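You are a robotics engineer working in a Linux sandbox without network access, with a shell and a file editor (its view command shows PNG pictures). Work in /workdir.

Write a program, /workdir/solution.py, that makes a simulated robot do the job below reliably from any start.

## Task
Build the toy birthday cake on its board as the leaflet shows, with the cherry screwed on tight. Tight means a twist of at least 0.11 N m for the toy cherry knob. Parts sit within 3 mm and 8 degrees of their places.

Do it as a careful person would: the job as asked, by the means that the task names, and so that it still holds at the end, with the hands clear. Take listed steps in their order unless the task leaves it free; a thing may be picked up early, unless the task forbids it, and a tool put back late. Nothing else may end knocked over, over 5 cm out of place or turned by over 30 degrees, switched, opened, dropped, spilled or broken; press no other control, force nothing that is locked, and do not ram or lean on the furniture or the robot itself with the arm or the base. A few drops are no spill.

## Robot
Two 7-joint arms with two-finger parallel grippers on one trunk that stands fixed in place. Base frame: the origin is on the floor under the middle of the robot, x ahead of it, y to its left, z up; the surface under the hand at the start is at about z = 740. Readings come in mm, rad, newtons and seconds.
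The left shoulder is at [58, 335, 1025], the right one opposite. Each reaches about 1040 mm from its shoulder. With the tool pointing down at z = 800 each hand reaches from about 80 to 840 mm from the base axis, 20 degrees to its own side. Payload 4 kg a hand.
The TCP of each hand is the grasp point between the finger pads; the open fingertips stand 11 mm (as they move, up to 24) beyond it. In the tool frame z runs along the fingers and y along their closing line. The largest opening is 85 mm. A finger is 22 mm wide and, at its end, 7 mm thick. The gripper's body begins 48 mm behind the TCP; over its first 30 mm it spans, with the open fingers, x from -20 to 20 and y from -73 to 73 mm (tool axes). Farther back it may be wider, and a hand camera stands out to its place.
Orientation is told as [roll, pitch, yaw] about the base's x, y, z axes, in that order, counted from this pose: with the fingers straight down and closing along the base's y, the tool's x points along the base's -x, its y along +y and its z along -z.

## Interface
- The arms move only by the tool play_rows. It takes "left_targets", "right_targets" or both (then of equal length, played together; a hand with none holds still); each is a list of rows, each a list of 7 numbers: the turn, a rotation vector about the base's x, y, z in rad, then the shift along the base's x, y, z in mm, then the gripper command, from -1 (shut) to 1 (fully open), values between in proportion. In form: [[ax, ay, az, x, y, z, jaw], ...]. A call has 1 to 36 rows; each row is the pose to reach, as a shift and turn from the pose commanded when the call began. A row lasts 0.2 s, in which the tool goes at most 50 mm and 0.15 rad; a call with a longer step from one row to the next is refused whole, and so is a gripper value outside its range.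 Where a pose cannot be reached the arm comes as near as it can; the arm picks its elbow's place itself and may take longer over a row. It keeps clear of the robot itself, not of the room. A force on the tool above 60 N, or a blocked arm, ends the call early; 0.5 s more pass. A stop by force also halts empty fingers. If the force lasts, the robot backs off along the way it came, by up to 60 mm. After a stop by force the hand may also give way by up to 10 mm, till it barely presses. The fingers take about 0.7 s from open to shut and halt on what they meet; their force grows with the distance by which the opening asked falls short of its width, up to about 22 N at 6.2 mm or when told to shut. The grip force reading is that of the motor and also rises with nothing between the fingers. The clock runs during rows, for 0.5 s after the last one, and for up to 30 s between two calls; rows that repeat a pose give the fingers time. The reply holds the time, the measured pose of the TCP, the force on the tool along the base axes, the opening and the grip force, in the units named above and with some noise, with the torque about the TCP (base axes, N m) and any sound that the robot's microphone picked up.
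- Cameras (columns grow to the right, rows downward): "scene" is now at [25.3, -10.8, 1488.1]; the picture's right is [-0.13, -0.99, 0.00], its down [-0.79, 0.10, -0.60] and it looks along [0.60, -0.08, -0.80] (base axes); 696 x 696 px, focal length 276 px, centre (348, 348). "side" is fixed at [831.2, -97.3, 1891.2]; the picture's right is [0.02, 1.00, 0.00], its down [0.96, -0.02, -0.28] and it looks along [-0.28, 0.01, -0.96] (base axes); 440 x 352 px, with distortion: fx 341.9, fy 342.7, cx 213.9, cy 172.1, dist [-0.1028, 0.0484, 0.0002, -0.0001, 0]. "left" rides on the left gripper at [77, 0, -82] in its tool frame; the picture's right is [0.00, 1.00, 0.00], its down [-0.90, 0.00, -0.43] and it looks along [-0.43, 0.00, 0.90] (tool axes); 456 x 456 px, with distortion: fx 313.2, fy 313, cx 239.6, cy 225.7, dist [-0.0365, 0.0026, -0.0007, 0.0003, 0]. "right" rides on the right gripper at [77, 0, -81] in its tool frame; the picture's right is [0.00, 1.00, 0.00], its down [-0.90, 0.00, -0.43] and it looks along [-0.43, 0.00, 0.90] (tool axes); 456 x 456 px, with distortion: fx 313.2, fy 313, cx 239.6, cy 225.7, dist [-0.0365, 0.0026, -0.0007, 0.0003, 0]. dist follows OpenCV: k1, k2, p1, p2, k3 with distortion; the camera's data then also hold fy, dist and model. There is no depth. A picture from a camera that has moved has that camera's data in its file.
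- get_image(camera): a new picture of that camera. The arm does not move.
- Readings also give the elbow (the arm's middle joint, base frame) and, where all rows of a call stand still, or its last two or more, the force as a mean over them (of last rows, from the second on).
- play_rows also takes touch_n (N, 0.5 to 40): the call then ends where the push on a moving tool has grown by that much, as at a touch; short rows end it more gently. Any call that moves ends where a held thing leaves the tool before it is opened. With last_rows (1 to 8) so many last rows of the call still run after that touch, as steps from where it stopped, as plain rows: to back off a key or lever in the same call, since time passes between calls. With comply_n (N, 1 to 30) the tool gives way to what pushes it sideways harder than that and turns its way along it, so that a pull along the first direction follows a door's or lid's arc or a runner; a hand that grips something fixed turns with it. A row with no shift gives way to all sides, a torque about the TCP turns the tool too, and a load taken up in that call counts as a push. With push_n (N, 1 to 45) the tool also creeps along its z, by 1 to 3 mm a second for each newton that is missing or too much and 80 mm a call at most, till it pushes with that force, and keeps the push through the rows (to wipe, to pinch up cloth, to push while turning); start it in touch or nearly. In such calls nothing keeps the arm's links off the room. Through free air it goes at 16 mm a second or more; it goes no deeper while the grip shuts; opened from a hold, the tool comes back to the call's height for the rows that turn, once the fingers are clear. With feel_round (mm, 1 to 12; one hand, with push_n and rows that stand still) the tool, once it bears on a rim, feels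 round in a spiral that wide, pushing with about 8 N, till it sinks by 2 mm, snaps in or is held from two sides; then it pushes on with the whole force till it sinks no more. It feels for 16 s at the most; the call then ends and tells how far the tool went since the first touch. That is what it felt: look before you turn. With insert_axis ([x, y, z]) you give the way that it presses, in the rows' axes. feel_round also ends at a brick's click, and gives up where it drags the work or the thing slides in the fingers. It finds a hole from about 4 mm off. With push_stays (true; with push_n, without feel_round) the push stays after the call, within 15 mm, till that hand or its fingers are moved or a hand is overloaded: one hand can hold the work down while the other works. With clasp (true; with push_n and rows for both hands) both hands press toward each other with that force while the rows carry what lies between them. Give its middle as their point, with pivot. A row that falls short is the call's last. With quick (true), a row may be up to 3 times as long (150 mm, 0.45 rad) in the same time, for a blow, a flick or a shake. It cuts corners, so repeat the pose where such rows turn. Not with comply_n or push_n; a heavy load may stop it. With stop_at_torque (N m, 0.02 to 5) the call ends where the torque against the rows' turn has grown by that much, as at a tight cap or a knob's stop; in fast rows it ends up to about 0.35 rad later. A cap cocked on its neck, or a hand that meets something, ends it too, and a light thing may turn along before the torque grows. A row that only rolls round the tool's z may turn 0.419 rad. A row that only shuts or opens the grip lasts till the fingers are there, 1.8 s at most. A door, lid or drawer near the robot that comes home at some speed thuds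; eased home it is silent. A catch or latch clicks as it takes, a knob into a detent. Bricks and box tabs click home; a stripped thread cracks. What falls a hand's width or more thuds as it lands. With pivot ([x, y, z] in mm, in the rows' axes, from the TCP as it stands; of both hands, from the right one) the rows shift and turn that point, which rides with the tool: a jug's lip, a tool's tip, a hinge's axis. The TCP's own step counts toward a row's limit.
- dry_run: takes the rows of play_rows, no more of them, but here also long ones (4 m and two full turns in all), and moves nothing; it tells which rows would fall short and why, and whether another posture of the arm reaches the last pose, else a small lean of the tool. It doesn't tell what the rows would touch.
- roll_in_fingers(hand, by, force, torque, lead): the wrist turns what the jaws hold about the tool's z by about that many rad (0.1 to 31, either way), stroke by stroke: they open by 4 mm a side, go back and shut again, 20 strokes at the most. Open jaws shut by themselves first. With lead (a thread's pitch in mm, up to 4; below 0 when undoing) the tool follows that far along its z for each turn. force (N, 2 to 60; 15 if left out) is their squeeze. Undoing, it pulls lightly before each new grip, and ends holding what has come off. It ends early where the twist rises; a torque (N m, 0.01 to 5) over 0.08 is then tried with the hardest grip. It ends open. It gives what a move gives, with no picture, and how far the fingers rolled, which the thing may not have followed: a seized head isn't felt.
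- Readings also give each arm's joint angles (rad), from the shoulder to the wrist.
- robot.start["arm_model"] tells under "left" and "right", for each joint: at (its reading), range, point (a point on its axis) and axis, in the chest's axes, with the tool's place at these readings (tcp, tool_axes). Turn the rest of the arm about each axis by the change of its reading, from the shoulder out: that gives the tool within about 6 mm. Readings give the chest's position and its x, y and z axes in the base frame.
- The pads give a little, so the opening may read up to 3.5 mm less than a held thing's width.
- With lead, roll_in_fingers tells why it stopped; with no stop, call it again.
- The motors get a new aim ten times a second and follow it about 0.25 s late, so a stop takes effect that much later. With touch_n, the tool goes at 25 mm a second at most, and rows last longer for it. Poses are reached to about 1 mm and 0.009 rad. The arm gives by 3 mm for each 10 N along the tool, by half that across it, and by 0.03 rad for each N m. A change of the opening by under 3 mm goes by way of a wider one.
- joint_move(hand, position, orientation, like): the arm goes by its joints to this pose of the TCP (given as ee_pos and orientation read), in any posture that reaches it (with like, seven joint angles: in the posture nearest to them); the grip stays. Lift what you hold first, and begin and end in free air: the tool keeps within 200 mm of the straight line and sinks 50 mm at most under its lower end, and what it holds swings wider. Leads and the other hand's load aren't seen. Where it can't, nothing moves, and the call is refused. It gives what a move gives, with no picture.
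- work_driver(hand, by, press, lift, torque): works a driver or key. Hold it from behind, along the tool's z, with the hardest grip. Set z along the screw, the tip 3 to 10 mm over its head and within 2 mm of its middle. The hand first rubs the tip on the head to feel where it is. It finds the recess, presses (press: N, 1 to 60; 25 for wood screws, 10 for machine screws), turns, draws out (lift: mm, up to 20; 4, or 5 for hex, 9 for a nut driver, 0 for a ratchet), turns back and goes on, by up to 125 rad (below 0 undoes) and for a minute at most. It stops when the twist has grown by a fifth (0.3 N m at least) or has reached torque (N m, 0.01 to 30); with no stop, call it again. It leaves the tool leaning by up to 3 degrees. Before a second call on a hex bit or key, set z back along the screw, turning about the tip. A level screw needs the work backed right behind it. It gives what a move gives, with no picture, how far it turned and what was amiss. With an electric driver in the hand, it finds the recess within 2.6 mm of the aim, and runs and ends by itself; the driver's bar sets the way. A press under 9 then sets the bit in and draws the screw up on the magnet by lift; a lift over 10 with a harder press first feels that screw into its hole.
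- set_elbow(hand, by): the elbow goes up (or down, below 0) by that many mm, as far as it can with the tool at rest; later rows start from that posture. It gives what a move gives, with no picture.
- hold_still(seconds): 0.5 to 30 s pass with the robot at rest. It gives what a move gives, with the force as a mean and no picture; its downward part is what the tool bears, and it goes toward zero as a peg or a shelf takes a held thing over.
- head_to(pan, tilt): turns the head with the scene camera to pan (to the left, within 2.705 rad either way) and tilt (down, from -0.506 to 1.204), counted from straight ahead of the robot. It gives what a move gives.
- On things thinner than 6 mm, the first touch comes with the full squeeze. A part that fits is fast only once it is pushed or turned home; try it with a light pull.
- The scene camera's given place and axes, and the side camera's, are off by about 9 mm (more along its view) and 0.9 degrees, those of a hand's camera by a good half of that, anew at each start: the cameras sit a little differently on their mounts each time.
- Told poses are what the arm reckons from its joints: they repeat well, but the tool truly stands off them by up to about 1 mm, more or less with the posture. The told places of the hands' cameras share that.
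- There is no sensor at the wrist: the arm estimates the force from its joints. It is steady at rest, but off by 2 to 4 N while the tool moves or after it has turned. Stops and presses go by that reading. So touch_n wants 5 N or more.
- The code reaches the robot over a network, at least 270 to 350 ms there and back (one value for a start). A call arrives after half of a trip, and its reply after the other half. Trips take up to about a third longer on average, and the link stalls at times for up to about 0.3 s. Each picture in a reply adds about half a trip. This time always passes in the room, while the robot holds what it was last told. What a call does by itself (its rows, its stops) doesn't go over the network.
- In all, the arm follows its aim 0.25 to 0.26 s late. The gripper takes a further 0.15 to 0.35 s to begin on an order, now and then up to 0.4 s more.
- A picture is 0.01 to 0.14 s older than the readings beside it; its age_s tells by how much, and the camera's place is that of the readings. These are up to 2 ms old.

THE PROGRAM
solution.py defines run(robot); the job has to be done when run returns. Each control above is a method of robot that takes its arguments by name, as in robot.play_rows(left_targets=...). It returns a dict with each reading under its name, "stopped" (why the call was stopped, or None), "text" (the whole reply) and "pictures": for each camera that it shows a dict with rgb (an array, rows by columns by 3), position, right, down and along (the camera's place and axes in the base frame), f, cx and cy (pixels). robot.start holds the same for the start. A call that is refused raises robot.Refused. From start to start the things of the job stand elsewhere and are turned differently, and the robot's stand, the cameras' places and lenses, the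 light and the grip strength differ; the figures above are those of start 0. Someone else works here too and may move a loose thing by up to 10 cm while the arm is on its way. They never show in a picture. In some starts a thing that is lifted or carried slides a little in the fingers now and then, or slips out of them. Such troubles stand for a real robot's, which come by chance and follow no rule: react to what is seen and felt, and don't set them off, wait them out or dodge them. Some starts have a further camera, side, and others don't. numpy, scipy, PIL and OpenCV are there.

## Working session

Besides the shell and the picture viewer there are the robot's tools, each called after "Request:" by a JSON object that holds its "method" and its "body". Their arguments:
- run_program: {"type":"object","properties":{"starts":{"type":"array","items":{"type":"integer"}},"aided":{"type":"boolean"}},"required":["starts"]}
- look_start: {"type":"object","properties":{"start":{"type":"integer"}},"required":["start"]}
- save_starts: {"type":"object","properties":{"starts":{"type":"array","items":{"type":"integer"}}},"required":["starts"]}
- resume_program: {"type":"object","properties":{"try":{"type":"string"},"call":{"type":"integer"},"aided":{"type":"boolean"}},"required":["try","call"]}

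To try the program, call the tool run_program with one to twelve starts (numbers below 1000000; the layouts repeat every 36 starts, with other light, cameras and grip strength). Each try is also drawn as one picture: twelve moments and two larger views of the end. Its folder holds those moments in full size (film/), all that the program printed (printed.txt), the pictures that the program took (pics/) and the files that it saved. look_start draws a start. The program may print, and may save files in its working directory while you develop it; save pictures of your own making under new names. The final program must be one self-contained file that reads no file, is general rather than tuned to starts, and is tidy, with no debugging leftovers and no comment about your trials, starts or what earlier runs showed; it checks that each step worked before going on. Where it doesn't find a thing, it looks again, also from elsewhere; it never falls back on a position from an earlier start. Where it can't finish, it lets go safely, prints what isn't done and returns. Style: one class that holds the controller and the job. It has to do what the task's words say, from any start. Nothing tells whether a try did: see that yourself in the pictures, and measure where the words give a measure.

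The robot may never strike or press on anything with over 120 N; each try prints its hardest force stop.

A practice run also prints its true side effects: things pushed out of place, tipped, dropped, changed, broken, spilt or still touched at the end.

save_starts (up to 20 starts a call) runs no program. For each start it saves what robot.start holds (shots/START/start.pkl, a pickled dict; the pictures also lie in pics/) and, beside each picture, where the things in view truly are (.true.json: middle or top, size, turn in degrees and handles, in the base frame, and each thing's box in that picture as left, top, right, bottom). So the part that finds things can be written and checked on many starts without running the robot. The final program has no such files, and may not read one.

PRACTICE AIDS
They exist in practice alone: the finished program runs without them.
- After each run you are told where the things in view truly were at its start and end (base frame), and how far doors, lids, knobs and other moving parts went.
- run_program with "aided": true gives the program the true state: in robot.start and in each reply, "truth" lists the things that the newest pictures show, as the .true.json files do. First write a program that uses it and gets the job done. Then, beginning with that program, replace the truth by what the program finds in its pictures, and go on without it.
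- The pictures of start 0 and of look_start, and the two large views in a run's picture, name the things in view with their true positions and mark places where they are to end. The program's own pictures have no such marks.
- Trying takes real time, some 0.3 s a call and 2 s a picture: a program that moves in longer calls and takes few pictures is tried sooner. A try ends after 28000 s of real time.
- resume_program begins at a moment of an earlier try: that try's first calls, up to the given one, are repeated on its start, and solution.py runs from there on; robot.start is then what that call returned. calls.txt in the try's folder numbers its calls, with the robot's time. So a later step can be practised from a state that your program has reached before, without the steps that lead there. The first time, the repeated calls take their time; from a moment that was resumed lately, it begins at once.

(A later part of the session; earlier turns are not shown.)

```bash
cd /workdir && sed -n 520,960p solution.py
```

```text
    line.pull = (moved * line.normals[:, None]).sum(2) / 0.01
    return line


def levers(line, frame):
    """How each matched point answers to the six small moves along and about a frame's axes."""
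    arms = line.points - frame[:3, 3]
    return np.c_[line.pull @ frame[:3, :3], np.cross(arms, line.pull) @ frame[:3, :3]]


def doubts(x, y, z, roll, pitch, yaw):
    """How far, in mm and degrees, a fit may be expected to move a pose."""
    return np.array([x, y, z, roll * DEG, pitch * DEG, yaw * DEG]) + 1e-5


FIXED = doubts(0, 0, 0, 0, 0, 0)


def fit(views, shape, T, doubt, others=(), reaches=(5, 4, 3, 2, 2), grip=None):
    """Moves a pose onto the pictures' edges. The doubt counts in base axes, or in a grip's frame.

    Gives the pose, the views that show it with their weights, the largest share of its outline
    that one of them shows, and the share of the outline that lies on edges.
    """
    total = np.zeros(6)
    for reach in reaches:
        lines = [(view, outline(view, shape, T, others, held=grip is not None)) for view in views]
        lines = [(view, match(view, line, reach)) for view, line in lines if len(line.points) >= 10]
        if not lines:
            return Record(pose=T, views=[], seen=0.0, support=0.0)
        frame = pose(T[:3, 3]) if grip is None else grip
        J = np.concatenate([levers(line, frame) for _, line in lines])
        weights, misses = np.concatenate([(line.weights, line.misses) for _, line in lines], 1)
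        step = np.linalg.solve(J.T * weights @ J + np.diag(doubt ** -2),
                               J.T @ (weights * misses) - total / doubt ** 2)
        total += step
        T = frame @ pose(step[:3], step[3:]) @ inv(frame) @ T
    found = Record(pose=T, views=[], weights=[], seen=max(line.share for _, line in lines))
    supports = []
    for view, line in lines:
        scale = scale_at(view, T[:3, 3])
        left = (line.misses - levers(line, frame) @ step) / (0.7 + 0.3 * scale)
        supports.append(np.average(line.plain * np.exp(-left ** 4), weights=line.lengths))
        found.views.append(view)
        found.weights.append(line.share ** 2 * scale * abs(unit(T[:3, 3] - view.camera[:3, 3])[2]))
    found.support = float(np.average(supports, weights=found.weights))
    return found


def turned_to(views, board, marks):
    """The board's pose, turned so that the marks on it lie on edges."""
    return max((board @ spin(yaw) for yaw in np.arange(-30, 30) * DEG), key=lambda T: sum(
        slide(view, outline(view, marks, T), np.zeros((1, 3)))[0] for view in views))


def rough_mount(views):
    """A hand camera's pose in the tool that lays the pads on the edges which all views share."""
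    shared = ndimage.gaussian_filter(np.median([view.edges for view in views], 0), (0, 1.2, 1.2))
    view, fix = Record(**{**vars(views[0]), "edges": shared}), MOUNT
    for reaches, step in (((18, 18, 28), 1), ((2, 2, 3), 0.3)):
        view.camera, shifts = view.tool @ fix, lattice(reaches, step)
        line = outline(view, pads(view.gap), view.tool, held=True)
        fix = fix @ pose(shifts[slide(view, line, -shifts @ view.camera[:3, :3].T).argmax()])
    return fix


def traced(view, shape, guesses, grip=None):
    """A shape's outline, matched to the picture from the best of some guessed poses."""
    T = max((fit([view], shape, T, doubts(2, 2, 2, 1, 1, 1), reaches=(4, 3, 2, 2), grip=grip)
             for T in guesses), key=support_of).pose
    line = match(view, outline(view, shape, T, held=grip is not None), 2)
    line.own = apply(inv(T), line.points)
    return line


def calibrate(views, board):
    """How a hand camera truly sits on its mount, and the board's pose.

    The views show the board and the open fingers, the first of them from straight above.
    """
    fix = rough_mount(views)
    wobbles = [pose((x, 0, 0), (0, 0, roll * DEG)) for x, roll in lattice((1, 1), 1)]
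    fingers = [traced(mount(view, fix), pads(view.gap), view.tool @ wobbles, view.tool) for view in views]
    for reach, heights in ((50, (0,)), (8, range(-12, 13, 2))):
        _, board = max((slid(views[0], PLATE, raised(board, z), reach) for z in heights), key=first)
    shape = PLATE
    for turn in range(7):
        if turn == 3:
            shape, board = PLATE + PEGS, turned_to(views, board, PEGS)
        stiffness = np.diag(np.r_[doubts(5, 5, 5, 0, 0, 2), doubts(4, 4, 4, 2, 2, 2)] ** -2)
        push = np.zeros(12)
        for view, pad_line in zip(views, fingers):
            board_line = traced(view, shape, [slid(view, PLATE, board, 20 - 2 * turn)[1]])
            for line, T in ((board_line, board), (pad_line, view.tool)):
                offsets = line.pixels - project(view, apply(T, line.own))
                J = np.c_[levers(line, board) * (line is board_line), -levers(line, view.camera)]
                stiffness += J.T * line.weights @ J
                push += J.T @ (line.weights * (line.misses + (offsets * line.normals).sum(1)))
        step = np.linalg.solve(stiffness, push)
        board, fix = board @ pose(step[:3], step[3:6]), fix @ pose(step[6:9], step[9:])
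        views = [mount(view, fix) for view in views]
    checks = [fit([view], PLATE, board, FIXED, reaches=(2,)) for view in views]
    checks += [fit([view], pads(view.gap), view.tool, FIXED, reaches=(2,), grip=view.tool) for view in views]
    return Record(fix=fix, board=board, support=min(map(support_of, checks)))


# ---------------------------------------------------------------- colours

def tints(rgb):
    """Red and blue against green, as logarithms."""
    logs = np.log(rgb + 8)
    return logs[..., ::2] - logs[..., 1:2]


def table_tint(views, board):
    """The table's tint as one camera sees it."""
    spots = board[:3, 3] + lattice((250, 400, 0), 10) - (100, 0, 0)
    spots = spots[norm(spots - board[:3, 3], axis=1) > BOARD_RADIUS + 25]
    pixels = [project(view, spots) for view in views]
    return np.median(np.concatenate([tints(read(view.rgb, at[in_sight(view, at)]))
                                     for view, at in zip(views, pixels)]), 0)


def paint(view, table):
    """Tells of each pixel how far it has each colour, judged by the table's tint and brightness."""
    redder, bluer = np.moveaxis(tints(view.rgb) - table, 2, 0)
    blown = view.rgb[..., :2].min(2) > 247
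    plain = (redder < 0.11) & (redder > -0.25) & (abs(bluer) < 0.3) & ~blown & ~view.hand
    light, weight = np.log(view.rgb + 8), plain.astype(np.float32) + 1e-3
    light -= (cv2.GaussianBlur(light * weight[..., None], (0, 0), 18)
              / cv2.GaussianBlur(weight, (0, 0), 18)[..., None])
    balanced = view.rgb * np.exp(0.3 * (table[0] - table[1]) * np.float32([-1, 0, 1]))
    red, _, blue = np.moveaxis(balanced - balanced[..., 1:2], 2, 0) / (balanced.max(2) + 4)
    hue, depth = np.arctan2(blue, red) / DEG, np.hypot(blue, red)
    dark = light[..., 0] < -0.05
    reddish = (hue > -14) & (hue < 70) & (depth > np.where(dark, 0.68, 0.13))
    pinkness = expit((hue - 6.5) / 2.5 - np.maximum(depth - 0.58, 0) / 0.04)
    colours = {
        "red": reddish * (1 - pinkness),
        "pink": reddish * pinkness,
        "blue": (blue > 0.04) & (blue - red > 0.14),
        "yellow": (hue > -125) & (hue < -35) & (depth > 0.2) & ~plain,
        "white": ((redder > 0.08) | blown) & (light[..., 1] > 0.03) & (depth < 0.3),
        "brown": ((redder > 0.11) & dark) | (light[..., 1] < -1.2)}
    colours["table"] = plain & (sum(colours.values()) == 0)
    view.colours = {name: mask * ~view.hand for name, mask in colours.items()}
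    return view


# ---------------------------------------------------------------- finding parts

DOUBTFUL, SURE, CERTAIN = 0.3, 0.5, 0.75


def middle_of(kind, T):
    return apply(T, kind.middle)


def colour_of(view, kind, upright):
    """How far each pixel has a part's colour. A pink slice is yellow below its icing."""
    sponge = kind is KINDS["pink slice"] and not upright
    return view.colours[kind.colour] + float(sponge) * view.colours["yellow"]


def sighting(views, kind, T, doubt, others=(), reaches=(4, 3, 2, 2)):
    """A part's fit, with the belief (0 to 1) that its edges and colours give in it."""
    views = [view for view in views if in_frame(view, project(view, middle_of(kind, T)))]
    found = fit(views, kind.shape, T, doubt, others, reaches)
    found.kind, shares = kind, []
    found.belief = found.likeness = found.empty = 0.0
    for view in found.views:
        scale, table = scale_at(view, T[:3, 3]), view.colours["table"]
        inside = silhouette(view, kind.shape[:1], found.pose)
        around = grown(inside, int(2 + 4 * scale)) & ~grown(inside, int(1 + 2 * scale))
        shares.append([image[mask].sum() / max((mask & ~view.hand).sum(), 1) for image, mask in (
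            (table, inside), (table, around), (view.colours[kind.colour], inside),
            (colour_of(view, kind, lean_of(T) < 30 * DEG), inside))])
    if shares:
        found.empty, clear, own, coloured = np.average(shares, 0, found.weights)
        if lean_of(T) < 150 * DEG:
            coloured = min(coloured, 5 * own)
        if kind.shape is CANDLE:
            coloured, clear = 4 * coloured, 1
        found.likeness = found.support * (1 - found.empty) * min(1, coloured / 0.6) ** 0.4
        found.belief = found.likeness * min(1, clear / 0.35)
    return found


def resting_doubt(kind, T):
    if lean_of(T) > 45 * DEG and kind.shape is not SLICE:
        return doubts(3, 3, 1.5, 3, 3, 4)
    return doubts(3, 3, 1 if kind.shape is CANDLE else 0.15, 0, 0, 4 * (kind.step > 0))


def blobs(view, mask, table, least, most):
    """(pixel, radius in pixels) of a mask's round spots whose radii lie between so many mm."""
    room = cv2.distanceTransform(mask.astype(np.uint8), cv2.DIST_L2, 5)
    smooth = cv2.GaussianBlur(room, (0, 0), 2)
    peaks = np.argwhere((smooth == ndimage.maximum_filter(smooth, 7)) & (room > 2))[:, ::-1]
    spots = []
    for pixel in peaks[np.argsort(-read(room, peaks))]:
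        if all(norm(pixel - other) > 1.2 * radius for other, radius in spots):
            spots.append((pixel, read(room, pixel)))
    return [(pixel, radius) for pixel, radius in spots
            if least < radius / scale_at(view, at_height(view, pixel, table + 15)) < most]


def candidates(view, kind, table, others, lying):
    """Sightings in one view that may be parts of this kind, apart from the things known."""
    unknown = ~view.hand & ~grown(covered_by(view, others), 2)
    coloured = colour_of(view, kind, not lying) * unknown
    rests = [raised(T, table) for T in (kind.rests if lying else kind.rests[:1])]
    if kind.shape is CANDLE:
        spots = blobs(view, grown(ndimage.uniform_filter(coloured * 1.0, 3) > 0.3, 5), table, 1, 22)
        rests = [raised(rests[0], RACK_FLOOR)] + (rests if lying else [])
    else:
        girth = min(kind.radius, 26)
        spots = blobs(view, ~grown(~grown(~view.colours["table"] & unknown, 4), 4), table,
                      0.55 * girth, 1.35 * girth + 6)
    for (pixel, radius), rest in product(spots, rests):
        spot = at_height(view, pixel, middle_of(kind, rest)[2])
        steepness = unit(view.camera[:3, 3] - spot)[2]
        if (WORK_X[0] < spot[0] < WORK_X[1] and abs(spot[1]) < WORK_Y and steepness > 0.45
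                and read(coloured, pixel + lattice((0.7, 0.7), 0.1) * radius).mean() > 0.05):
            period = kind.step if lean_of(rest) < 45 * DEG else 2 * np.pi
            turned = [spin(yaw) @ rest for yaw in np.arange(0, period + 1e-3, 7.5 * DEG)]
            reach = 24 if kind.shape is CANDLE else 6 + kind.height / 8 + kind.radius / 8
            _, T = max((slid(view, kind.shape, nudged(T, spot - middle_of(kind, T)), reach)
                        for T in turned), key=first)
            found = sighting([view], kind, T, resting_doubt(kind, T), others)
            if found.seen > 0.5 and found.belief > 0.2:
                yield found


def coincide(a, b):
    way = middle_of(a.kind, a.pose) - middle_of(b.kind, b.pose)
    return norm(way[:2]) < 8 + min(a.kind.radius, 20) + min(b.kind.radius, 20)


def find_parts(views, names, table, others, lying):
    """A sighting, or None, for each name: together, the reading of the views that is most believed."""
    sightings = []
    for name in dict.fromkeys(names):
        kind, tried = KINDS[name], []
        singles = [found for view in views
                   for found in candidates(view, kind, table, others, lying or kind.shape is BERRY)]
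        for T in (found.pose for found in sorted(singles, key=lambda found: -found.belief)):
            if all(abs(apply(T, kind.cloud) - apply(A, kind.cloud)).max() > 3 for A in tried):
                tried.append(T)
                sightings.append(sighting(views, kind, T, resting_doubt(kind, T), others))
    spots = []
    for found in sorted(sightings, key=lambda found: -found.belief):
        spot = next((spot for spot in spots if coincide(found, spot[0])), [])
        spots += [] if spot else [spot]
        spot.append(found)
    nothing = Record(belief=DOUBTFUL)
    choices = [[next((found for found in spot if found.kind is KINDS[name]), nothing)
                for spot in spots + [[]] * len(names)] for name in names]
    _, columns = linear_sum_assignment([[-found.belief ** 2 for found in row] for row in choices])
    return [None if row[k] is nothing else row[k] for row, k in zip(choices, columns)]


def unexplained(view, things):
    """A copy of a view in which the edges of the things known are faded."""
    drawn = np.zeros(view.edges.shape, bool)
    for shape, T in things:
        points, ways, _ = thinned(outline(view, shape, T, things), 5000)
        columns, rows = np.round(project(view, points)).astype(int).T
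        drawn[ways, rows, columns] = True
    drawn = ndimage.maximum_filter(drawn, (3, 7, 7), mode="wrap")
    return Record(**{**vars(view), "edges": np.where(drawn, view.edges // 4, view.edges)})


def attitudes(kind, step):
    """Turns, about a step apart, over the ways in which a part may have come to lie."""
    for lean in np.arange(0, (91 if kind.radius > 20 else 127) * DEG, step):
        for way in np.linspace(0, 2 * np.pi, int(2 * np.pi * np.sin(lean) / step) + 1, endpoint=False):
            for yaw in np.arange(0, kind.step or DEG, step):
                yield spin(way) @ pose(turn=(0, lean, 0)) @ spin(yaw)


def tumbled_poses(views, kind, centre, shifts, step):
    """A few poses, shifted so from a centre, in which a part best suits all the views together."""
    spots = centre + shifts
    colour = np.mean([read(np.minimum(4 * ndimage.uniform_filter(colour_of(view, kind, False), 11), 1),
                           project(view, spots)) for view in views], 0)
    spots, weights = spots[colour > 0.45], np.sqrt(colour[colour > 0.45])
    if not len(spots):
        return []
    tables, matches, chosen = [], [], []
    for view in views:
        depths = (np.r_[[centre], spots] - view.camera[:3, 3]) @ view.camera[:3, 2]
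        zooms, zoom = np.unique(np.round(depths[0] / depths[1:] * 16) / 16, return_inverse=True)
        pixels = np.clip(2 * np.round(project(view, spots) / 2), 0, view.size - 1).astype(int)
        cells, cell = np.unique(np.c_[pixels @ (1, view.size[0]), zoom], axis=0, return_inverse=True)
        tables.append((view, zooms[:, None, None], cells, cell.ravel()))
    for turned in attitudes(kind, step):
        T, fits = nudged(turned, centre - middle_of(kind, turned)), 0
        for view, zooms, cells, cell in tables:
            points, ways, shares = thinned(outline(view, kind.shape, T, held=True), 70)
            offsets = np.round(zooms * (project(view, points) - project(view, centre))).astype(int)
            at = offsets @ (1, view.size[0]) + ways * view.hand.size
            fits = fits + (view.edges.take(cells[:, :1] + at[cells[:, 1]], mode="clip") @ shares)[cell]
        best = np.argmax(fits * weights)
        matches.append((fits[best] * weights[best], spots[best], nudged(T, spots[best] - centre)))
    for _, spot, T in sorted(matches, key=first, reverse=True):
        if len(chosen) < 24 and sum(norm(spot - other) < 20 for other, _ in chosen) < 8:
            chosen.append((spot, T))
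    return [T for _, T in chosen]


def has_room(kind, T, table, others):
    """Whether a part can have this pose without sinking into the table or into another thing."""
    corners = apply(T, kind.shape[0].corners)
    for shape, A in others:
        if shape is kind.shape and norm(middle_of(kind, A - T)) < (25 if shape is SLICE else 7):
            return False
        if any(body.opaque and (apply(inv(A), corners) @ body.normals.T - body.offsets).max(1).min() < -5
               for body in shape):
            return False
    return apply(T, kind.cloud)[:, 2].min() > table - 5


def find_tumbled(views, kind, centre, table, others):
    """The best sighting, or None, of a part that may lie at any height and in any attitude."""
    fresh, best = [unexplained(view, others) for view in views], None
    for shifts, step in ((lattice((140, 140, 54), 3), 18 * DEG), (lattice((12, 12, 16), 2), 11.25 * DEG)):
        for T in tumbled_poses(fresh, kind, centre, shifts, step):
            T = T @ TURNED_OVER if kind.shape is SLICE and upside_down(views, kind, T) else T
            found = sighting(views, kind, T, doubts(3, 3, 3, 6, 6, 6), others, (5, 4, 3, 3, 2, 2))
            shown = found.seen > 0.5 and len(found.views) > 1
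            if shown and has_room(kind, found.pose, table, others) and (
                    not best or found.likeness > best.likeness):
                best = found
        if not best or best.likeness > CERTAIN:
            break
        centre = middle_of(kind, best.pose)
    return best


def upside_down(views, kind, T):
    """Whether a slice's pink icing, or its cream stripe, shows its top where this pose has its foot."""
    foot = np.split(SLICE[0].corners, 2)[0]
    faces, normals = (foot + np.roll(foot, -1, 0) + TIER * UP) / 2, SLICE[0].normals[:-2]
    marks, images = faces + (STRIPE - TIER / 2) * UP, [view.tone[..., 2] / 4 for view in views]
    if kind.colour == "pink":
        faces = marks = np.r_[faces + (TIER / 2 - 4) * UP, circle(14, TIER, 6)]
        normals = np.r_[normals, [UP] * 6]
        images = [view.colours["pink"] - view.colours["yellow"] for view in views]
    lead = T[2, 2] / 2
    for (view, image), (sign, way) in product(zip(views, images), ((1, T), (-1, T @ TURNED_OVER))):
        points = apply(way, faces)
        facing = (normals @ way[:3, :3].T * unit(view.camera[:3, 3] - points)).sum(1)
        shown = (facing * scale_at(view, middle_of(kind, T)) > 0.5) & in_frame(view, project(view, points))
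        lead += sign * read(image, project(view, apply(way, marks[shown]))).sum()
    return lead < 0


def stem_turned(views, kind, T, keep=0.0):
    """The cherry's pose, turned on the spot so that its hole or its stem lies on a dark spot.

    keep: how much speaks for the attitude that it is taken to have.
    """
    ways = [spin(yaw * DEG) @ fallen(lean) for lean in (106, 122) for yaw in range(0, 360, 6)] + [fallen(0)]
    ways = [nudged(way, middle_of(kind, T - way)) for way in ways]
    fits = [keep * way[:3, 2] @ T[:3, 2] for way in ways]
    for view, (k, way) in product(views, enumerate(ways)):
        edges, way = slid(view, kind.shape, way, 3)
        marks = project(view, apply(way, np.outer((0, 27, 30.5), UP)))
        around = circle(scale_at(view, T[:3, 3]), 0)[:, None, :2]
        spot, ring = (read(view.rgb[..., 0], marks + np.vstack(radii) * around).min(0) + 8
                      for radii in ((1.7, 1, 1), (7.5, 4.5, 4.5)))
        hole, *stem = (np.clip(1 - spot / ring, 0, 0.5) - 0.13) * in_sight(view, marks)
        facing = way[:3, 2] @ unit(view.camera[:3, 3] - way[:3, 3])
        fits[k] += edges / 400 + (facing * max(stem) if facing > 0 else -facing * hole)
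    return fit(views, kind.shape, ways[np.argmax(fits)], doubts(1, 1, 1.5, 0, 0, 2)).pose


# ---------------------------------------------------------------- the room

def clutter_of(views, table, known, candles):
    """Points on whatever else stands on the table, and the spots where the table is bare.

    Such things are taken to rise from their near edge as steeply as the leaflet does.
    """
    xs, ys = np.arange(350, 1100, 10), np.arange(-750, 751, 10)
    cells = np.stack(np.meshgrid(xs, ys, [table], indexing="ij"), -1)[:, :, 0]
    bare, covered = np.zeros((2, len(xs), len(ys)), bool)
    for view in views:
        pixels = project(view, cells)
        other = ~view.colours["table"]
        bare |= in_sight(view, pixels) & ~read(grown(other, 3), pixels)
        covered |= in_sight(view, pixels) & read(other & ~grown(covered_by(view, known), 6), pixels)
    covered = ndimage.binary_opening(covered & ~bare, np.ones((3, 3)))
    depth = np.zeros(covered.shape)
    for k in range(1, len(xs)):
        depth[k] = (depth[k - 1] + 10) * (covered[k] | ((depth[k - 1] > 60) & ~bare[k]))
    heights = np.minimum(260, 1.75 * depth)
    for T in candles:
        rack = norm(cells[..., :2] - T[:2, 3], axis=2) < 75
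        heights[rack] = RACK_TOP * (heights[rack] > 0)
    lowest = ndimage.minimum_filter(heights, 3)
    points = [cells[(heights >= z) & (lowest < z + 10)] + z * UP for z in range(10, 261, 10)]
    return np.concatenate(points), cells[bare]


def near(points, spot, reach):
    return points[(abs(points[:, :2] - spot[:2]) < reach).all(1)]


# ---------------------------------------------------------------- paths and grasps

def glide(hand, A, B, step, turn=0.13):
    """Poses from A to B in steps of at most so much, turning the way that the wrist allows."""
    leans = [unit(np.cross(T[:3, 2], UP)) * lean_of(T @ DOWNWARD) for T in (A, B)]
    yaws = [yaw_of(pose(turn=-lean) @ T @ DOWNWARD) for lean, T in zip(leans, (A, B))]
    joints = posture(hand, B) - posture(hand, A)
    swing = -SIDE[hand] * (joints[0] + joints[6] + joints[4] * np.cos(posture(hand, B)[5]))
    swing += wrap(yaws[1] - yaws[0] - swing)
    shift, lean = (B - A)[:3, 3], leans[1] - leans[0]
    count = int(max(norm(shift) / step, np.hypot(swing, 1.3 * norm(lean)) / turn)) + 1
    return [pose(A[:3, 3] + s * shift, leans[0] + s * lean) @ spin(yaws[0] + s * swing) @ DOWNWARD
            for s in np.arange(1, count + 1) / count]


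def steps_between(A, B):
    """Poses after A and up to B, no farther apart than a row allows."""
    shift, turn = (B - A)[:3, 3], turn_between(A, B)
    count = int(max(norm(shift) / 42, norm(turn) / 0.145)) + 1
    return [nudged(A, shift * k / count, turn * k / count) for k in range(1, count + 1)]


def approach_of(T):
    """The way out of a grasp: upward, but within the plane of the pads."""
    return unit(UP - T[2, 1] * T[:3, 1])


def effort(hand, T, gap, lift, obstacles):
    """What speaks against working at a tool pose: the arm's strain, its lean and want of room."""
    cost = strain(hand, T)
    if cost < np.inf:
```

```bash
cd /workdir && sed -n 960,1380p solution.py
```

```text
    if cost < np.inf:
        cost = (cost + strain(hand, raised(T, lift))) / 2 + (lean_of(T @ DOWNWARD) / (35 * DEG)) ** 2
    if cost < np.inf:
        floor = min(hand_bottom(T, gap), pad_bottom(T, gap)) - 1
        room = hand_clearance(T, gap, obstacles[obstacles[:, 2] > floor])
        cost += (max(9 - room, 0) / 4) ** 2 + 30 * (room < 0) + 30 * (room < -3)
    return cost


def pad_bottom(T, gap):
    corners = [(x, y, fingertip(gap) - 4.6) for x in (-6.4, 6.4) for y in (-gap / 2 - 7, gap / 2 + 7)]
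    return apply(T, corners)[:, 2].min() - 4.6


def grasps(kind, T, table, obstacles, placing):
    """The ways in which either hand can hold a part that has this pose, each with its cost."""
    obstacles, ways = near(obstacles, T[:3, 3], 230), []
    for (number, grip), tilt in product(enumerate(kind.grips), np.arange(-150, 151, 7.5) * DEG):
        if placing and not (grip.places and abs(tilt) < kind.most_tilt):
            continue
        middle = (0, 0, grip.height + 6.4 * (abs(np.cos(tilt)) + abs(np.sin(tilt))) + 4.6)
        gap = grip.width + (LET_GO if placing else ROUND_PART)
        for yaw in np.arange(90, 450, 180 if grip.flat else 15) * DEG:
            tool = T @ grip.frame @ tool_pose(middle, yaw, tilt) @ pose((0, 0, 11 - fingertip(grip.width)))
            if tool[2, 2] > -0.45 or abs(tool[2, 1]) > (0.55 if grip.flat else 0.2):
                continue
            tool = nudged(tool, approach_of(tool) * max(table + 1.5 - pad_bottom(tool, grip.width), 0))
            for hand in SIDE:
                cost = effort(hand, tool, gap, kind.entry + 20 if placing else 50, obstacles)
                if cost < np.inf and hand_bottom(tool, gap) > table + 4:
                    alike = round(yaw / DEG) % round(kind.step / DEG or 1)
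                    ways.append(Record(hand=hand, grip=grip, tool=tool, key=(hand, number, tilt, alike),
                                       cost=cost + grip.cost + 5 * abs(tool[2, 1]),
                                       roll=posture(hand, tool)[6]))
    return ways


def cheapest(takings, settings):
    """(cost, taking) of the best pair of grasps that hold the part in the same way."""
    by_key = {}
    for setting in settings:
        by_key.setdefault(setting.key, []).append(setting)
    return min(((a.cost + b.cost + 0.15 * abs(a.roll - b.roll), a)
                for a in takings for b in by_key.get(a.key, ())), key=first, default=(np.inf, None))


def leaflet():
    """The parts in the leaflet's order, each with its seat on the board and the part it goes onto."""
    parts = []

    def add(name, seat, host=None):
        parts.append(Record(name=name, kind=KINDS[name], seat=seat, host=host, pose=None, last_seen=None,
                            reviewed=False, misses=[], felt_amiss=False, placed=False))
        return parts[-1]

    for name, slots in (("chocolate slice", SLOTS[0::2]), ("pink slice", SLOTS[1::2])):
        for slot in slots:
            add(name, slot)
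    core, level = add("core", pose(BOARD_TOP * UP)), BOARD_TOP + TIER
    for name in ("sponge disc", "jam disc", "cream disc", "sponge disc", "icing disc", "cherry"):
        level += add(name, pose(level * UP), core).kind.height
    for name, slots in (("berry", SLOTS[0::2]), ("candle", SLOTS[1::2])):
        for slot in slots:
            add(name, raised(slot, TIER - PIN))
    return parts


# ---------------------------------------------------------------- the job

class CakeBuilder:
    """Finds the parts and sets them into the cake one by one, checking each."""

    def __init__(self, robot):
        self.robot = robot
        self.reading = robot.start
        self.aim = {hand: self.tool(hand) for hand in SIDE}
        self.opening = dict.fromkeys(SIDE, FULL_GAP)
        self.table = 740.0
        self.fix, self.tint, self.offsets = {}, {}, {hand: [] for hand in SIDE}
        self.board = self.hold = self.working = None
        self.clutter = self.bare = np.zeros((0, 3))
        self.parts = leaflet()

    def run(self):
        try:
            self.survey()
            while self.next_part():
                self.install(self.next_part())
        except (RuntimeError, self.robot.Refused) as trouble:
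            print("Stopped:", trouble)
        self.withdraw()
        missing = ", ".join(part.name for part in self.parts if not part.placed)
        print("Not done: " + missing if missing else "The cake is built and the cherry is tight.")

    def withdraw(self):
        """Sets down whatever is held and takes the hands clear."""
        try:
            if self.hold:
                self.put_aside()
            self.change_hands(None)
        except (RuntimeError, self.robot.Refused) as trouble:
            print("Could not take the hands clear:", trouble)

    # ------------------------------------------------------------ moving

    def tool(self, hand):
        turn = Rotation.from_euler("xyz", self.reading[hand + "_orientation"]).as_rotvec()
        return pose(self.reading[hand + "_ee_pos"], turn) @ DOWNWARD

    def gap(self, hand):
        return self.reading[hand + "_finger_gap"]

    def play(self, hand, path, touching=False, **options):
        """Leads the tool through these poses. False if it was stopped or fell short."""
        jaw = float(np.clip(2 * self.opening[hand] / FULL_GAP - 1, -1, 1))
        path = [T for A, B in zip([self.aim[hand]] + path, path) for T in steps_between(A, B)]
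        while path:
            start, rows = self.aim[hand], []
            while path and len(rows) < 36 and (not rows or norm(rows[-1][:3]) < 2.6):
                aim, path = path[0], path[1:]
                rows.append(np.r_[turn_between(start, aim), (aim - start)[:3, 3], jaw].tolist())
            self.reading = self.robot.play_rows(**{hand + "_targets": rows}, **options)
            self.aim[hand], tool = aim, self.tool(hand)
            if self.reading["stopped"] or "out of reach" in self.reading["text"]:
                self.aim[hand] = tool
                return False
        if not touching:
            # Rows count from the pose last commanded, which the readings tell only with some scatter.
            off = (tool - aim)[:3, 3]
            trust = 0.35 if norm(off) < 1.4 else 0.9
            self.aim[hand] = nudged(aim, trust * off, trust * turn_between(aim, tool))
        return True

    def move(self, hand, T, step=15, **options):
        return self.play(hand, glide(hand, self.aim[hand], T, step), **options)

    def set_jaws(self, hand, opening):
        self.opening[hand] = opening
        self.play(hand, [self.aim[hand]] * 2, touching=True)

    def swing(self, hand, T):
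        """Goes to T by the joints, with the elbow up; where that is refused, by the parking place."""
        for goal in (T, PARKED[hand]):
            angles = Rotation.from_matrix((goal @ DOWNWARD)[:3, :3]).as_euler("xyz")
            with suppress(self.robot.Refused):
                self.reading = self.robot.joint_move(
                    hand=hand, position=goal[:3, 3].tolist(), orientation=angles.tolist(),
                    like=posture(hand, goal).tolist())
                self.aim[hand] = self.tool(hand)
                break
        if not self.move(hand, T, 30) and apart(self.aim[hand], T) > 60:
            raise RuntimeError(f"the {hand} arm finds no way")

    def aloft(self, hand, T, height):
        """T, raised to at least that height over the table."""
        return within_reach(hand, raised(T, max(self.table + height - T[2, 3], 0)))

    def room_at(self, T, gap, obstacles):
        """How far the hand, and what it holds, stay from the obstacles."""
        obstacles = near(obstacles, T[:3, 3], 250)
        room = hand_clearance(T, gap, obstacles)
        if self.hold:
            load = apply(T @ self.hold.pose, self.hold.part.kind.cloud)
            low, high = load.min(0), load.max(0)
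            below = near(obstacles, (low + high) / 2, (high - low)[:2] / 2 + 20)
            room = min(room, low[2] - below[:, 2].max(initial=self.table + 70) - 5)
        return room

    def route(self, hand, T):
        """A level path, high enough to clear everything, from over the tool to over T."""
        A, obstacles, routes = self.aim[hand], self.obstacles(), []
        lowest = max(min(A[2, 3], T[2, 3]) - self.table, 100 if self.hold else 150)
        for height in np.arange(lowest, max(lowest + 1, 340), 20):
            start, end = self.aloft(hand, A, height), self.aloft(hand, T, height)
            straight = [start] + glide(hand, start, end, 30)
            for bow in (0, min(apart(A, T) / 4, 90)):
                path = [within_reach(hand, nudged(P, (-bow * np.sin(np.pi * k / (len(straight) - 1)), 0, 0)))
                        for k, P in enumerate(straight)]
                routes.append((min(self.room_at(P, self.gap(hand), obstacles) for P in path), path))
                if routes[-1][0] > 20:
                    return path
        return max(routes, key=first)[1]

    def travel(self, hand, T, opening=None):
        """Goes up, across and down to T. The jaws take the opening at the top of the way."""
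        self.change_hands(hand)
        if self.hold and apart(T, self.aim[hand]) < 20 and norm(turn_between(T, self.aim[hand])) < 0.2:
            self.play(hand, glide(hand, self.aim[hand], T, 10) + [T])
            return
        path = self.route(hand, T)
        arrived = self.play(hand, glide(hand, self.aim[hand], path[0], 25) + path)
        astray = wrap(self.reading[hand + "_joint angles"] - posture(hand, path[-1]))
        if self.hold and not self.still_held():
            return
        if not arrived or abs(astray).max() > 0.8:
            self.move(hand, self.aloft(hand, self.aim[hand], 280), 25)
            self.swing(hand, self.aloft(hand, T, 280))
        if opening is not None:
            self.opening[hand] = opening
        self.play(hand, glide(hand, self.aim[hand], T, 20) + [T] * (1 if opening is None else 3))

    def change_hands(self, hand):
        """Lets this hand be the only one over the table."""
        if self.working not in (None, hand):
            self.travel(self.working, PARKED[self.working])
        self.working = hand

    # ------------------------------------------------------------ looking

    def picture(self, hand):
        """A view from a hand. Its camera's place tells the tool's pose better than one reading."""
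        view = view_of(self.robot.get_image(camera=hand)["pictures"][hand])
        self.offsets[hand].append((inv(view.camera) @ self.tool(hand) @ MOUNT)[:3, 3])
        view.tool = view.camera @ pose(np.mean(self.offsets[hand], 0)) @ inv(MOUNT)
        view.gap = self.gap(hand)
        return view

    def look(self, hand):
        view = paint(mount(self.picture(hand), self.fix[hand]), self.tint[hand])
        if self.hold:
            view.hand |= grown(silhouette(view, self.hold.part.kind.shape, view.tool @ self.hold.pose), 3)
        return view

    def look_from(self, hand, T):
        self.travel(hand, within_reach(hand, T), None if self.hold else FULL_GAP)
        return self.look(hand) if hand in self.tint else self.picture(hand)

    def known(self, *but):
        """(shape, pose) of the board and of the parts whose places are known."""
        things = [(PLATE[:1], self.board)]
        if self.hold:
            self.hold.part.pose = self.tool(self.hold.hand) @ self.hold.pose
        return things + [(part.kind.shape, part.pose) for part in self.parts
                         if part.pose is not None and not any(part is other for other in but)]

    def obstacles(self, but=None):
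        but = self.hold.part if self.hold else but
        clouds = [apply(part.pose, part.kind.cloud) for part in self.parts
                  if part.pose is not None and part is not but]
        return np.concatenate(clouds + [self.clutter, apply(self.board, BOARD_CLOUD)])

    def spot_board(self, pan):
        """The board's place, roughly, from the head: a wooden round with a bluish ring."""
        self.reading = self.robot.head_to(pan=pan, tilt=0.9)
        view = view_of(self.robot.get_image(camera="scene")["pictures"]["scene"])
        warmth = np.log((view.rgb[..., 0] + 8) / (view.rgb[..., 2] + 8))
        spots = lattice((280, 450, 0), 4) + (620, 0, self.table + BOARD_TOP)
        inner, ring, outer, beyond = (read(warmth, project(view, spots[:, None] + circle(radius, 0, 24)))
                                      for radius in (62, 82.5, 102, 135))
        fits = np.clip(np.minimum(inner, outer) - ring, -0.3, 0.3) + np.clip(outer - beyond, -0.3, 0.3)
        return spin(30 * DEG, spots[fits.sum(1).argmax()] - BOARD_TOP * UP)

    def settle_camera(self, hand):
        """Learns from the board how a hand's camera sits and how it renders colours."""
        for pan in (0.3, -0.3, None):
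            top, away = apply(self.board, BOARD_TOP * UP), bearing(hand, self.board[:3, 3])
            views = [self.look_from(hand, viewpoint(top, distance, away + yaw * DEG, tilt * DEG))
                     for distance, yaw, tilt in ((270, -60, 15), (330, 180, -25), (270, 60, 15))]
            found = calibrate([views[1], views[0], views[2]], self.board)
            if found.support > 0.42:
                self.fix[hand], self.board, self.table = found.fix, found.board, found.board[2, 3]
                self.tint[hand] = table_tint(views, self.board)
                return [paint(view, self.tint[hand]) for view in views]
            if pan is not None:
                self.change_hands(None)
                self.board = self.spot_board(pan)
        raise RuntimeError("the board was not found")

    def scan(self, hand, shift=0):
        """Views of a hand's half of the table."""
        for x, y, yaw, tilt, distance in SCAN:
            target = np.array([x, SIDE[hand] * (y + shift) + 0.6 * self.board[1, 3], self.table])
            yield self.look_from(hand, viewpoint(target, distance, SIDE[hand] * yaw * DEG, tilt * DEG))

    def survey(self):
        for hand in SIDE:
            self.swing(hand, PARKED[hand])
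        self.board = self.spot_board(0)
        views = []
        for hand in SIDE:
            views += self.settle_camera(hand)
            views += self.scan(hand)
        self.recognise(views, lying=False)
        self.clutter, self.bare = clutter_of(
            views, self.table, self.known(), [T for shape, T in self.known() if shape is CANDLE])

    def recognise(self, views, lying=True):
        """Looks in these views for all the parts whose places are not known."""
        lost = [part for part in self.parts if part.pose is None]
        for part, found in zip(lost, find_parts(views, [part.name for part in lost],
                                                self.table, self.known(), lying)):
            part.pose = found and found.pose

    def loose(self):
        return [part for part in self.parts if part.pose is not None and not part.placed]

    def lose(self, part):
        part.last_seen, part.pose, part.placed = part.pose[:3, 3], None, False

    def overlook(self, spot, distance, turns):
        """Views of a spot from above, one from each side given in turns."""
        hand, views = "left" if spot[1] > 0 else "right", []
        if self.working and (self.hold or SIDE[self.working] * spot[1] > -100):
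            hand = self.working
        for turn in turns:
            ways = [viewpoint(spot, distance, bearing(hand, spot) + np.pi + turn, tilt * DEG)
                    for tilt in (0, -10, -25, -40)]
            steepest = min(ways, key=lambda T: max(apart(T, within_reach(hand, T)), 40))
            views.append(self.look_from(hand, steepest))
        return views

    def missed_in(self, views, but=None):
        """Gives up for lost the loose parts in whose places these views show the bare table."""
        missed = []
        for part in self.loose():
            if part is not but:
                found = sighting(views, part.kind, part.pose, FIXED, self.known(part), (2,))
                if found.seen > 0.7 and found.empty > 0.6:
                    self.lose(part)
                    missed.append(part)
        return missed

    def on_table(self, views, part, trust):
        """(how sure, pose or None) of a lost part, taken to rest on the table."""
        self.recognise(views)
        T, part.pose = part.pose, None
        if T is None:
            return 0, None
        return trust * sighting(views, part.kind, T, FIXED, self.known(), (2,)).likeness, T

    def review(self, spot, part):
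        """Looks afresh at what lies round a spot. Gives (how sure, pose or None) for one lost part."""
        spot = np.r_[spot[:2], self.table + 55]
        views = self.overlook(spot, 320, (-1.5, 0, 1.5))
        self.missed_in(views)
        kind, ranked = part.kind, [(DOUBTFUL, None)]
        if part is self.next_part() and not part.felt_amiss:
            home = self.home_sighting(views, part)
            ranked.append((1.3 * home.likeness, home.pose))
        if max(ranked, key=first)[0] < CERTAIN:
            ranked.append(self.on_table(views, part, 1.1))
        if max(ranked, key=first)[0] < CERTAIN:
            others = self.known(part) + [(PLATE + PEGS, self.board)]
            found = find_tumbled(views, kind, spot, self.table, others)
            if found and found.likeness > 0.45:
                props = near(self.obstacles(), middle_of(kind, found.pose), kind.radius + kind.height / 2)
                ranked.append((found.likeness * (1 if len(props) else 0.75), found.pose))
        if max(ranked, key=first)[0] < CERTAIN - 0.1:
            # The views disagree about a part that still rolls, so the newest is asked alone.
            ranked.append(self.on_table(views[-1:], part, 1.2))
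        sureness, T = max(ranked, key=first)
        if T is not None and kind.shape is SLICE and upside_down(views, kind, T):
            T = T @ TURNED_OVER
        if T is not None and kind.shape is CHERRY:
            T = stem_turned(views, kind, T)
        return sureness, T

    def leads(self, part, afresh):
        """The spots at which a lost part may be: where it was, what a scan shows, and the board.

        afresh: tell all the loose parts apart anew, since it may have been taken for another.
        """
        if part.last_seen is not None:
            yield part.last_seen
        hands = sorted(SIDE, key=lambda hand: hand != self.working)
        for group in [hands] if afresh else zip(hands):
            views = [view for hand in group for view in self.scan(hand, 70 if afresh else -70)]
            for other in self.loose() if afresh else ():
                self.lose(other)
            self.recognise(views)
            if part.pose is not None:
                spot, part.pose = part.pose[:3, 3], None
                yield spot
        yield self.board[:3, 3]

    def search(self, part):
        """Finds a part that is not where it was thought to be."""
        print(f"Looking for the {part.name}.")
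        best = (0, None)
        for afresh in (False, True):
            for spot in self.leads(part, afresh):
                best = max(best, self.review(spot, part), key=first)
                if best[0] > CERTAIN - 0.1:
                    break
            if best[0] > SURE:
                break
        part.pose, part.reviewed = best[1], True
        if part.pose is None:
            raise RuntimeError(f"the {part.name} was not found")

    def confirm(self, part, view):
        """Checks the loose parts in a view. True if this one, and all round it, are where they were."""
        missed = self.missed_in([view], part)
        if missed:
            missed[0].pose = self.review(missed[0].last_seen, missed[0])[1]
            return False
        kind, others = part.kind, self.known(part)
        guesses = [part.pose] + [slid(view, kind.shape, part.pose, reach, others)[1]
                                 for reach in ((10, 35) if lean_of(part.pose) > 45 * DEG else (10,))]
        found = max((sighting([view], kind, T, resting_doubt(kind, T), others, (5, 4, 3, 2, 2))
                     for T in guesses), key=support_of)
        if found.support * (1 - found.empty) < (DOUBTFUL if part.reviewed else SURE):
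            self.lose(part)
            return False
        turned = stem_turned([view], kind, found.pose, 0.04) if kind.shape is CHERRY else found.pose
        if turned[:3, 2] @ found.pose[:3, 2] < 0.85:
            part.pose = turned
            return False
        part.pose, part.reviewed = found.pose, False
        return True

    def cake(self):
        """The pegs and the slices on the board as one shape, and the things that may hide it."""
        slices = [part for part in self.parts if part.placed and part.kind.shape is SLICE]
        return sum((slice_shape(part.seat) for part in slices), PEGS), self.known(*slices)[1:]

    def board_in(self, view):
        """The board's pose as a view shows it, or None if it has been moved away."""
        marks, others = self.cake()
        doubt = doubts(0.5, 0.5, 0.15, 0, 0, 0.1)
        same, shifted = (fit([view], PLATE + marks, T, doubt, others, (3, 3, 2, 2))
```

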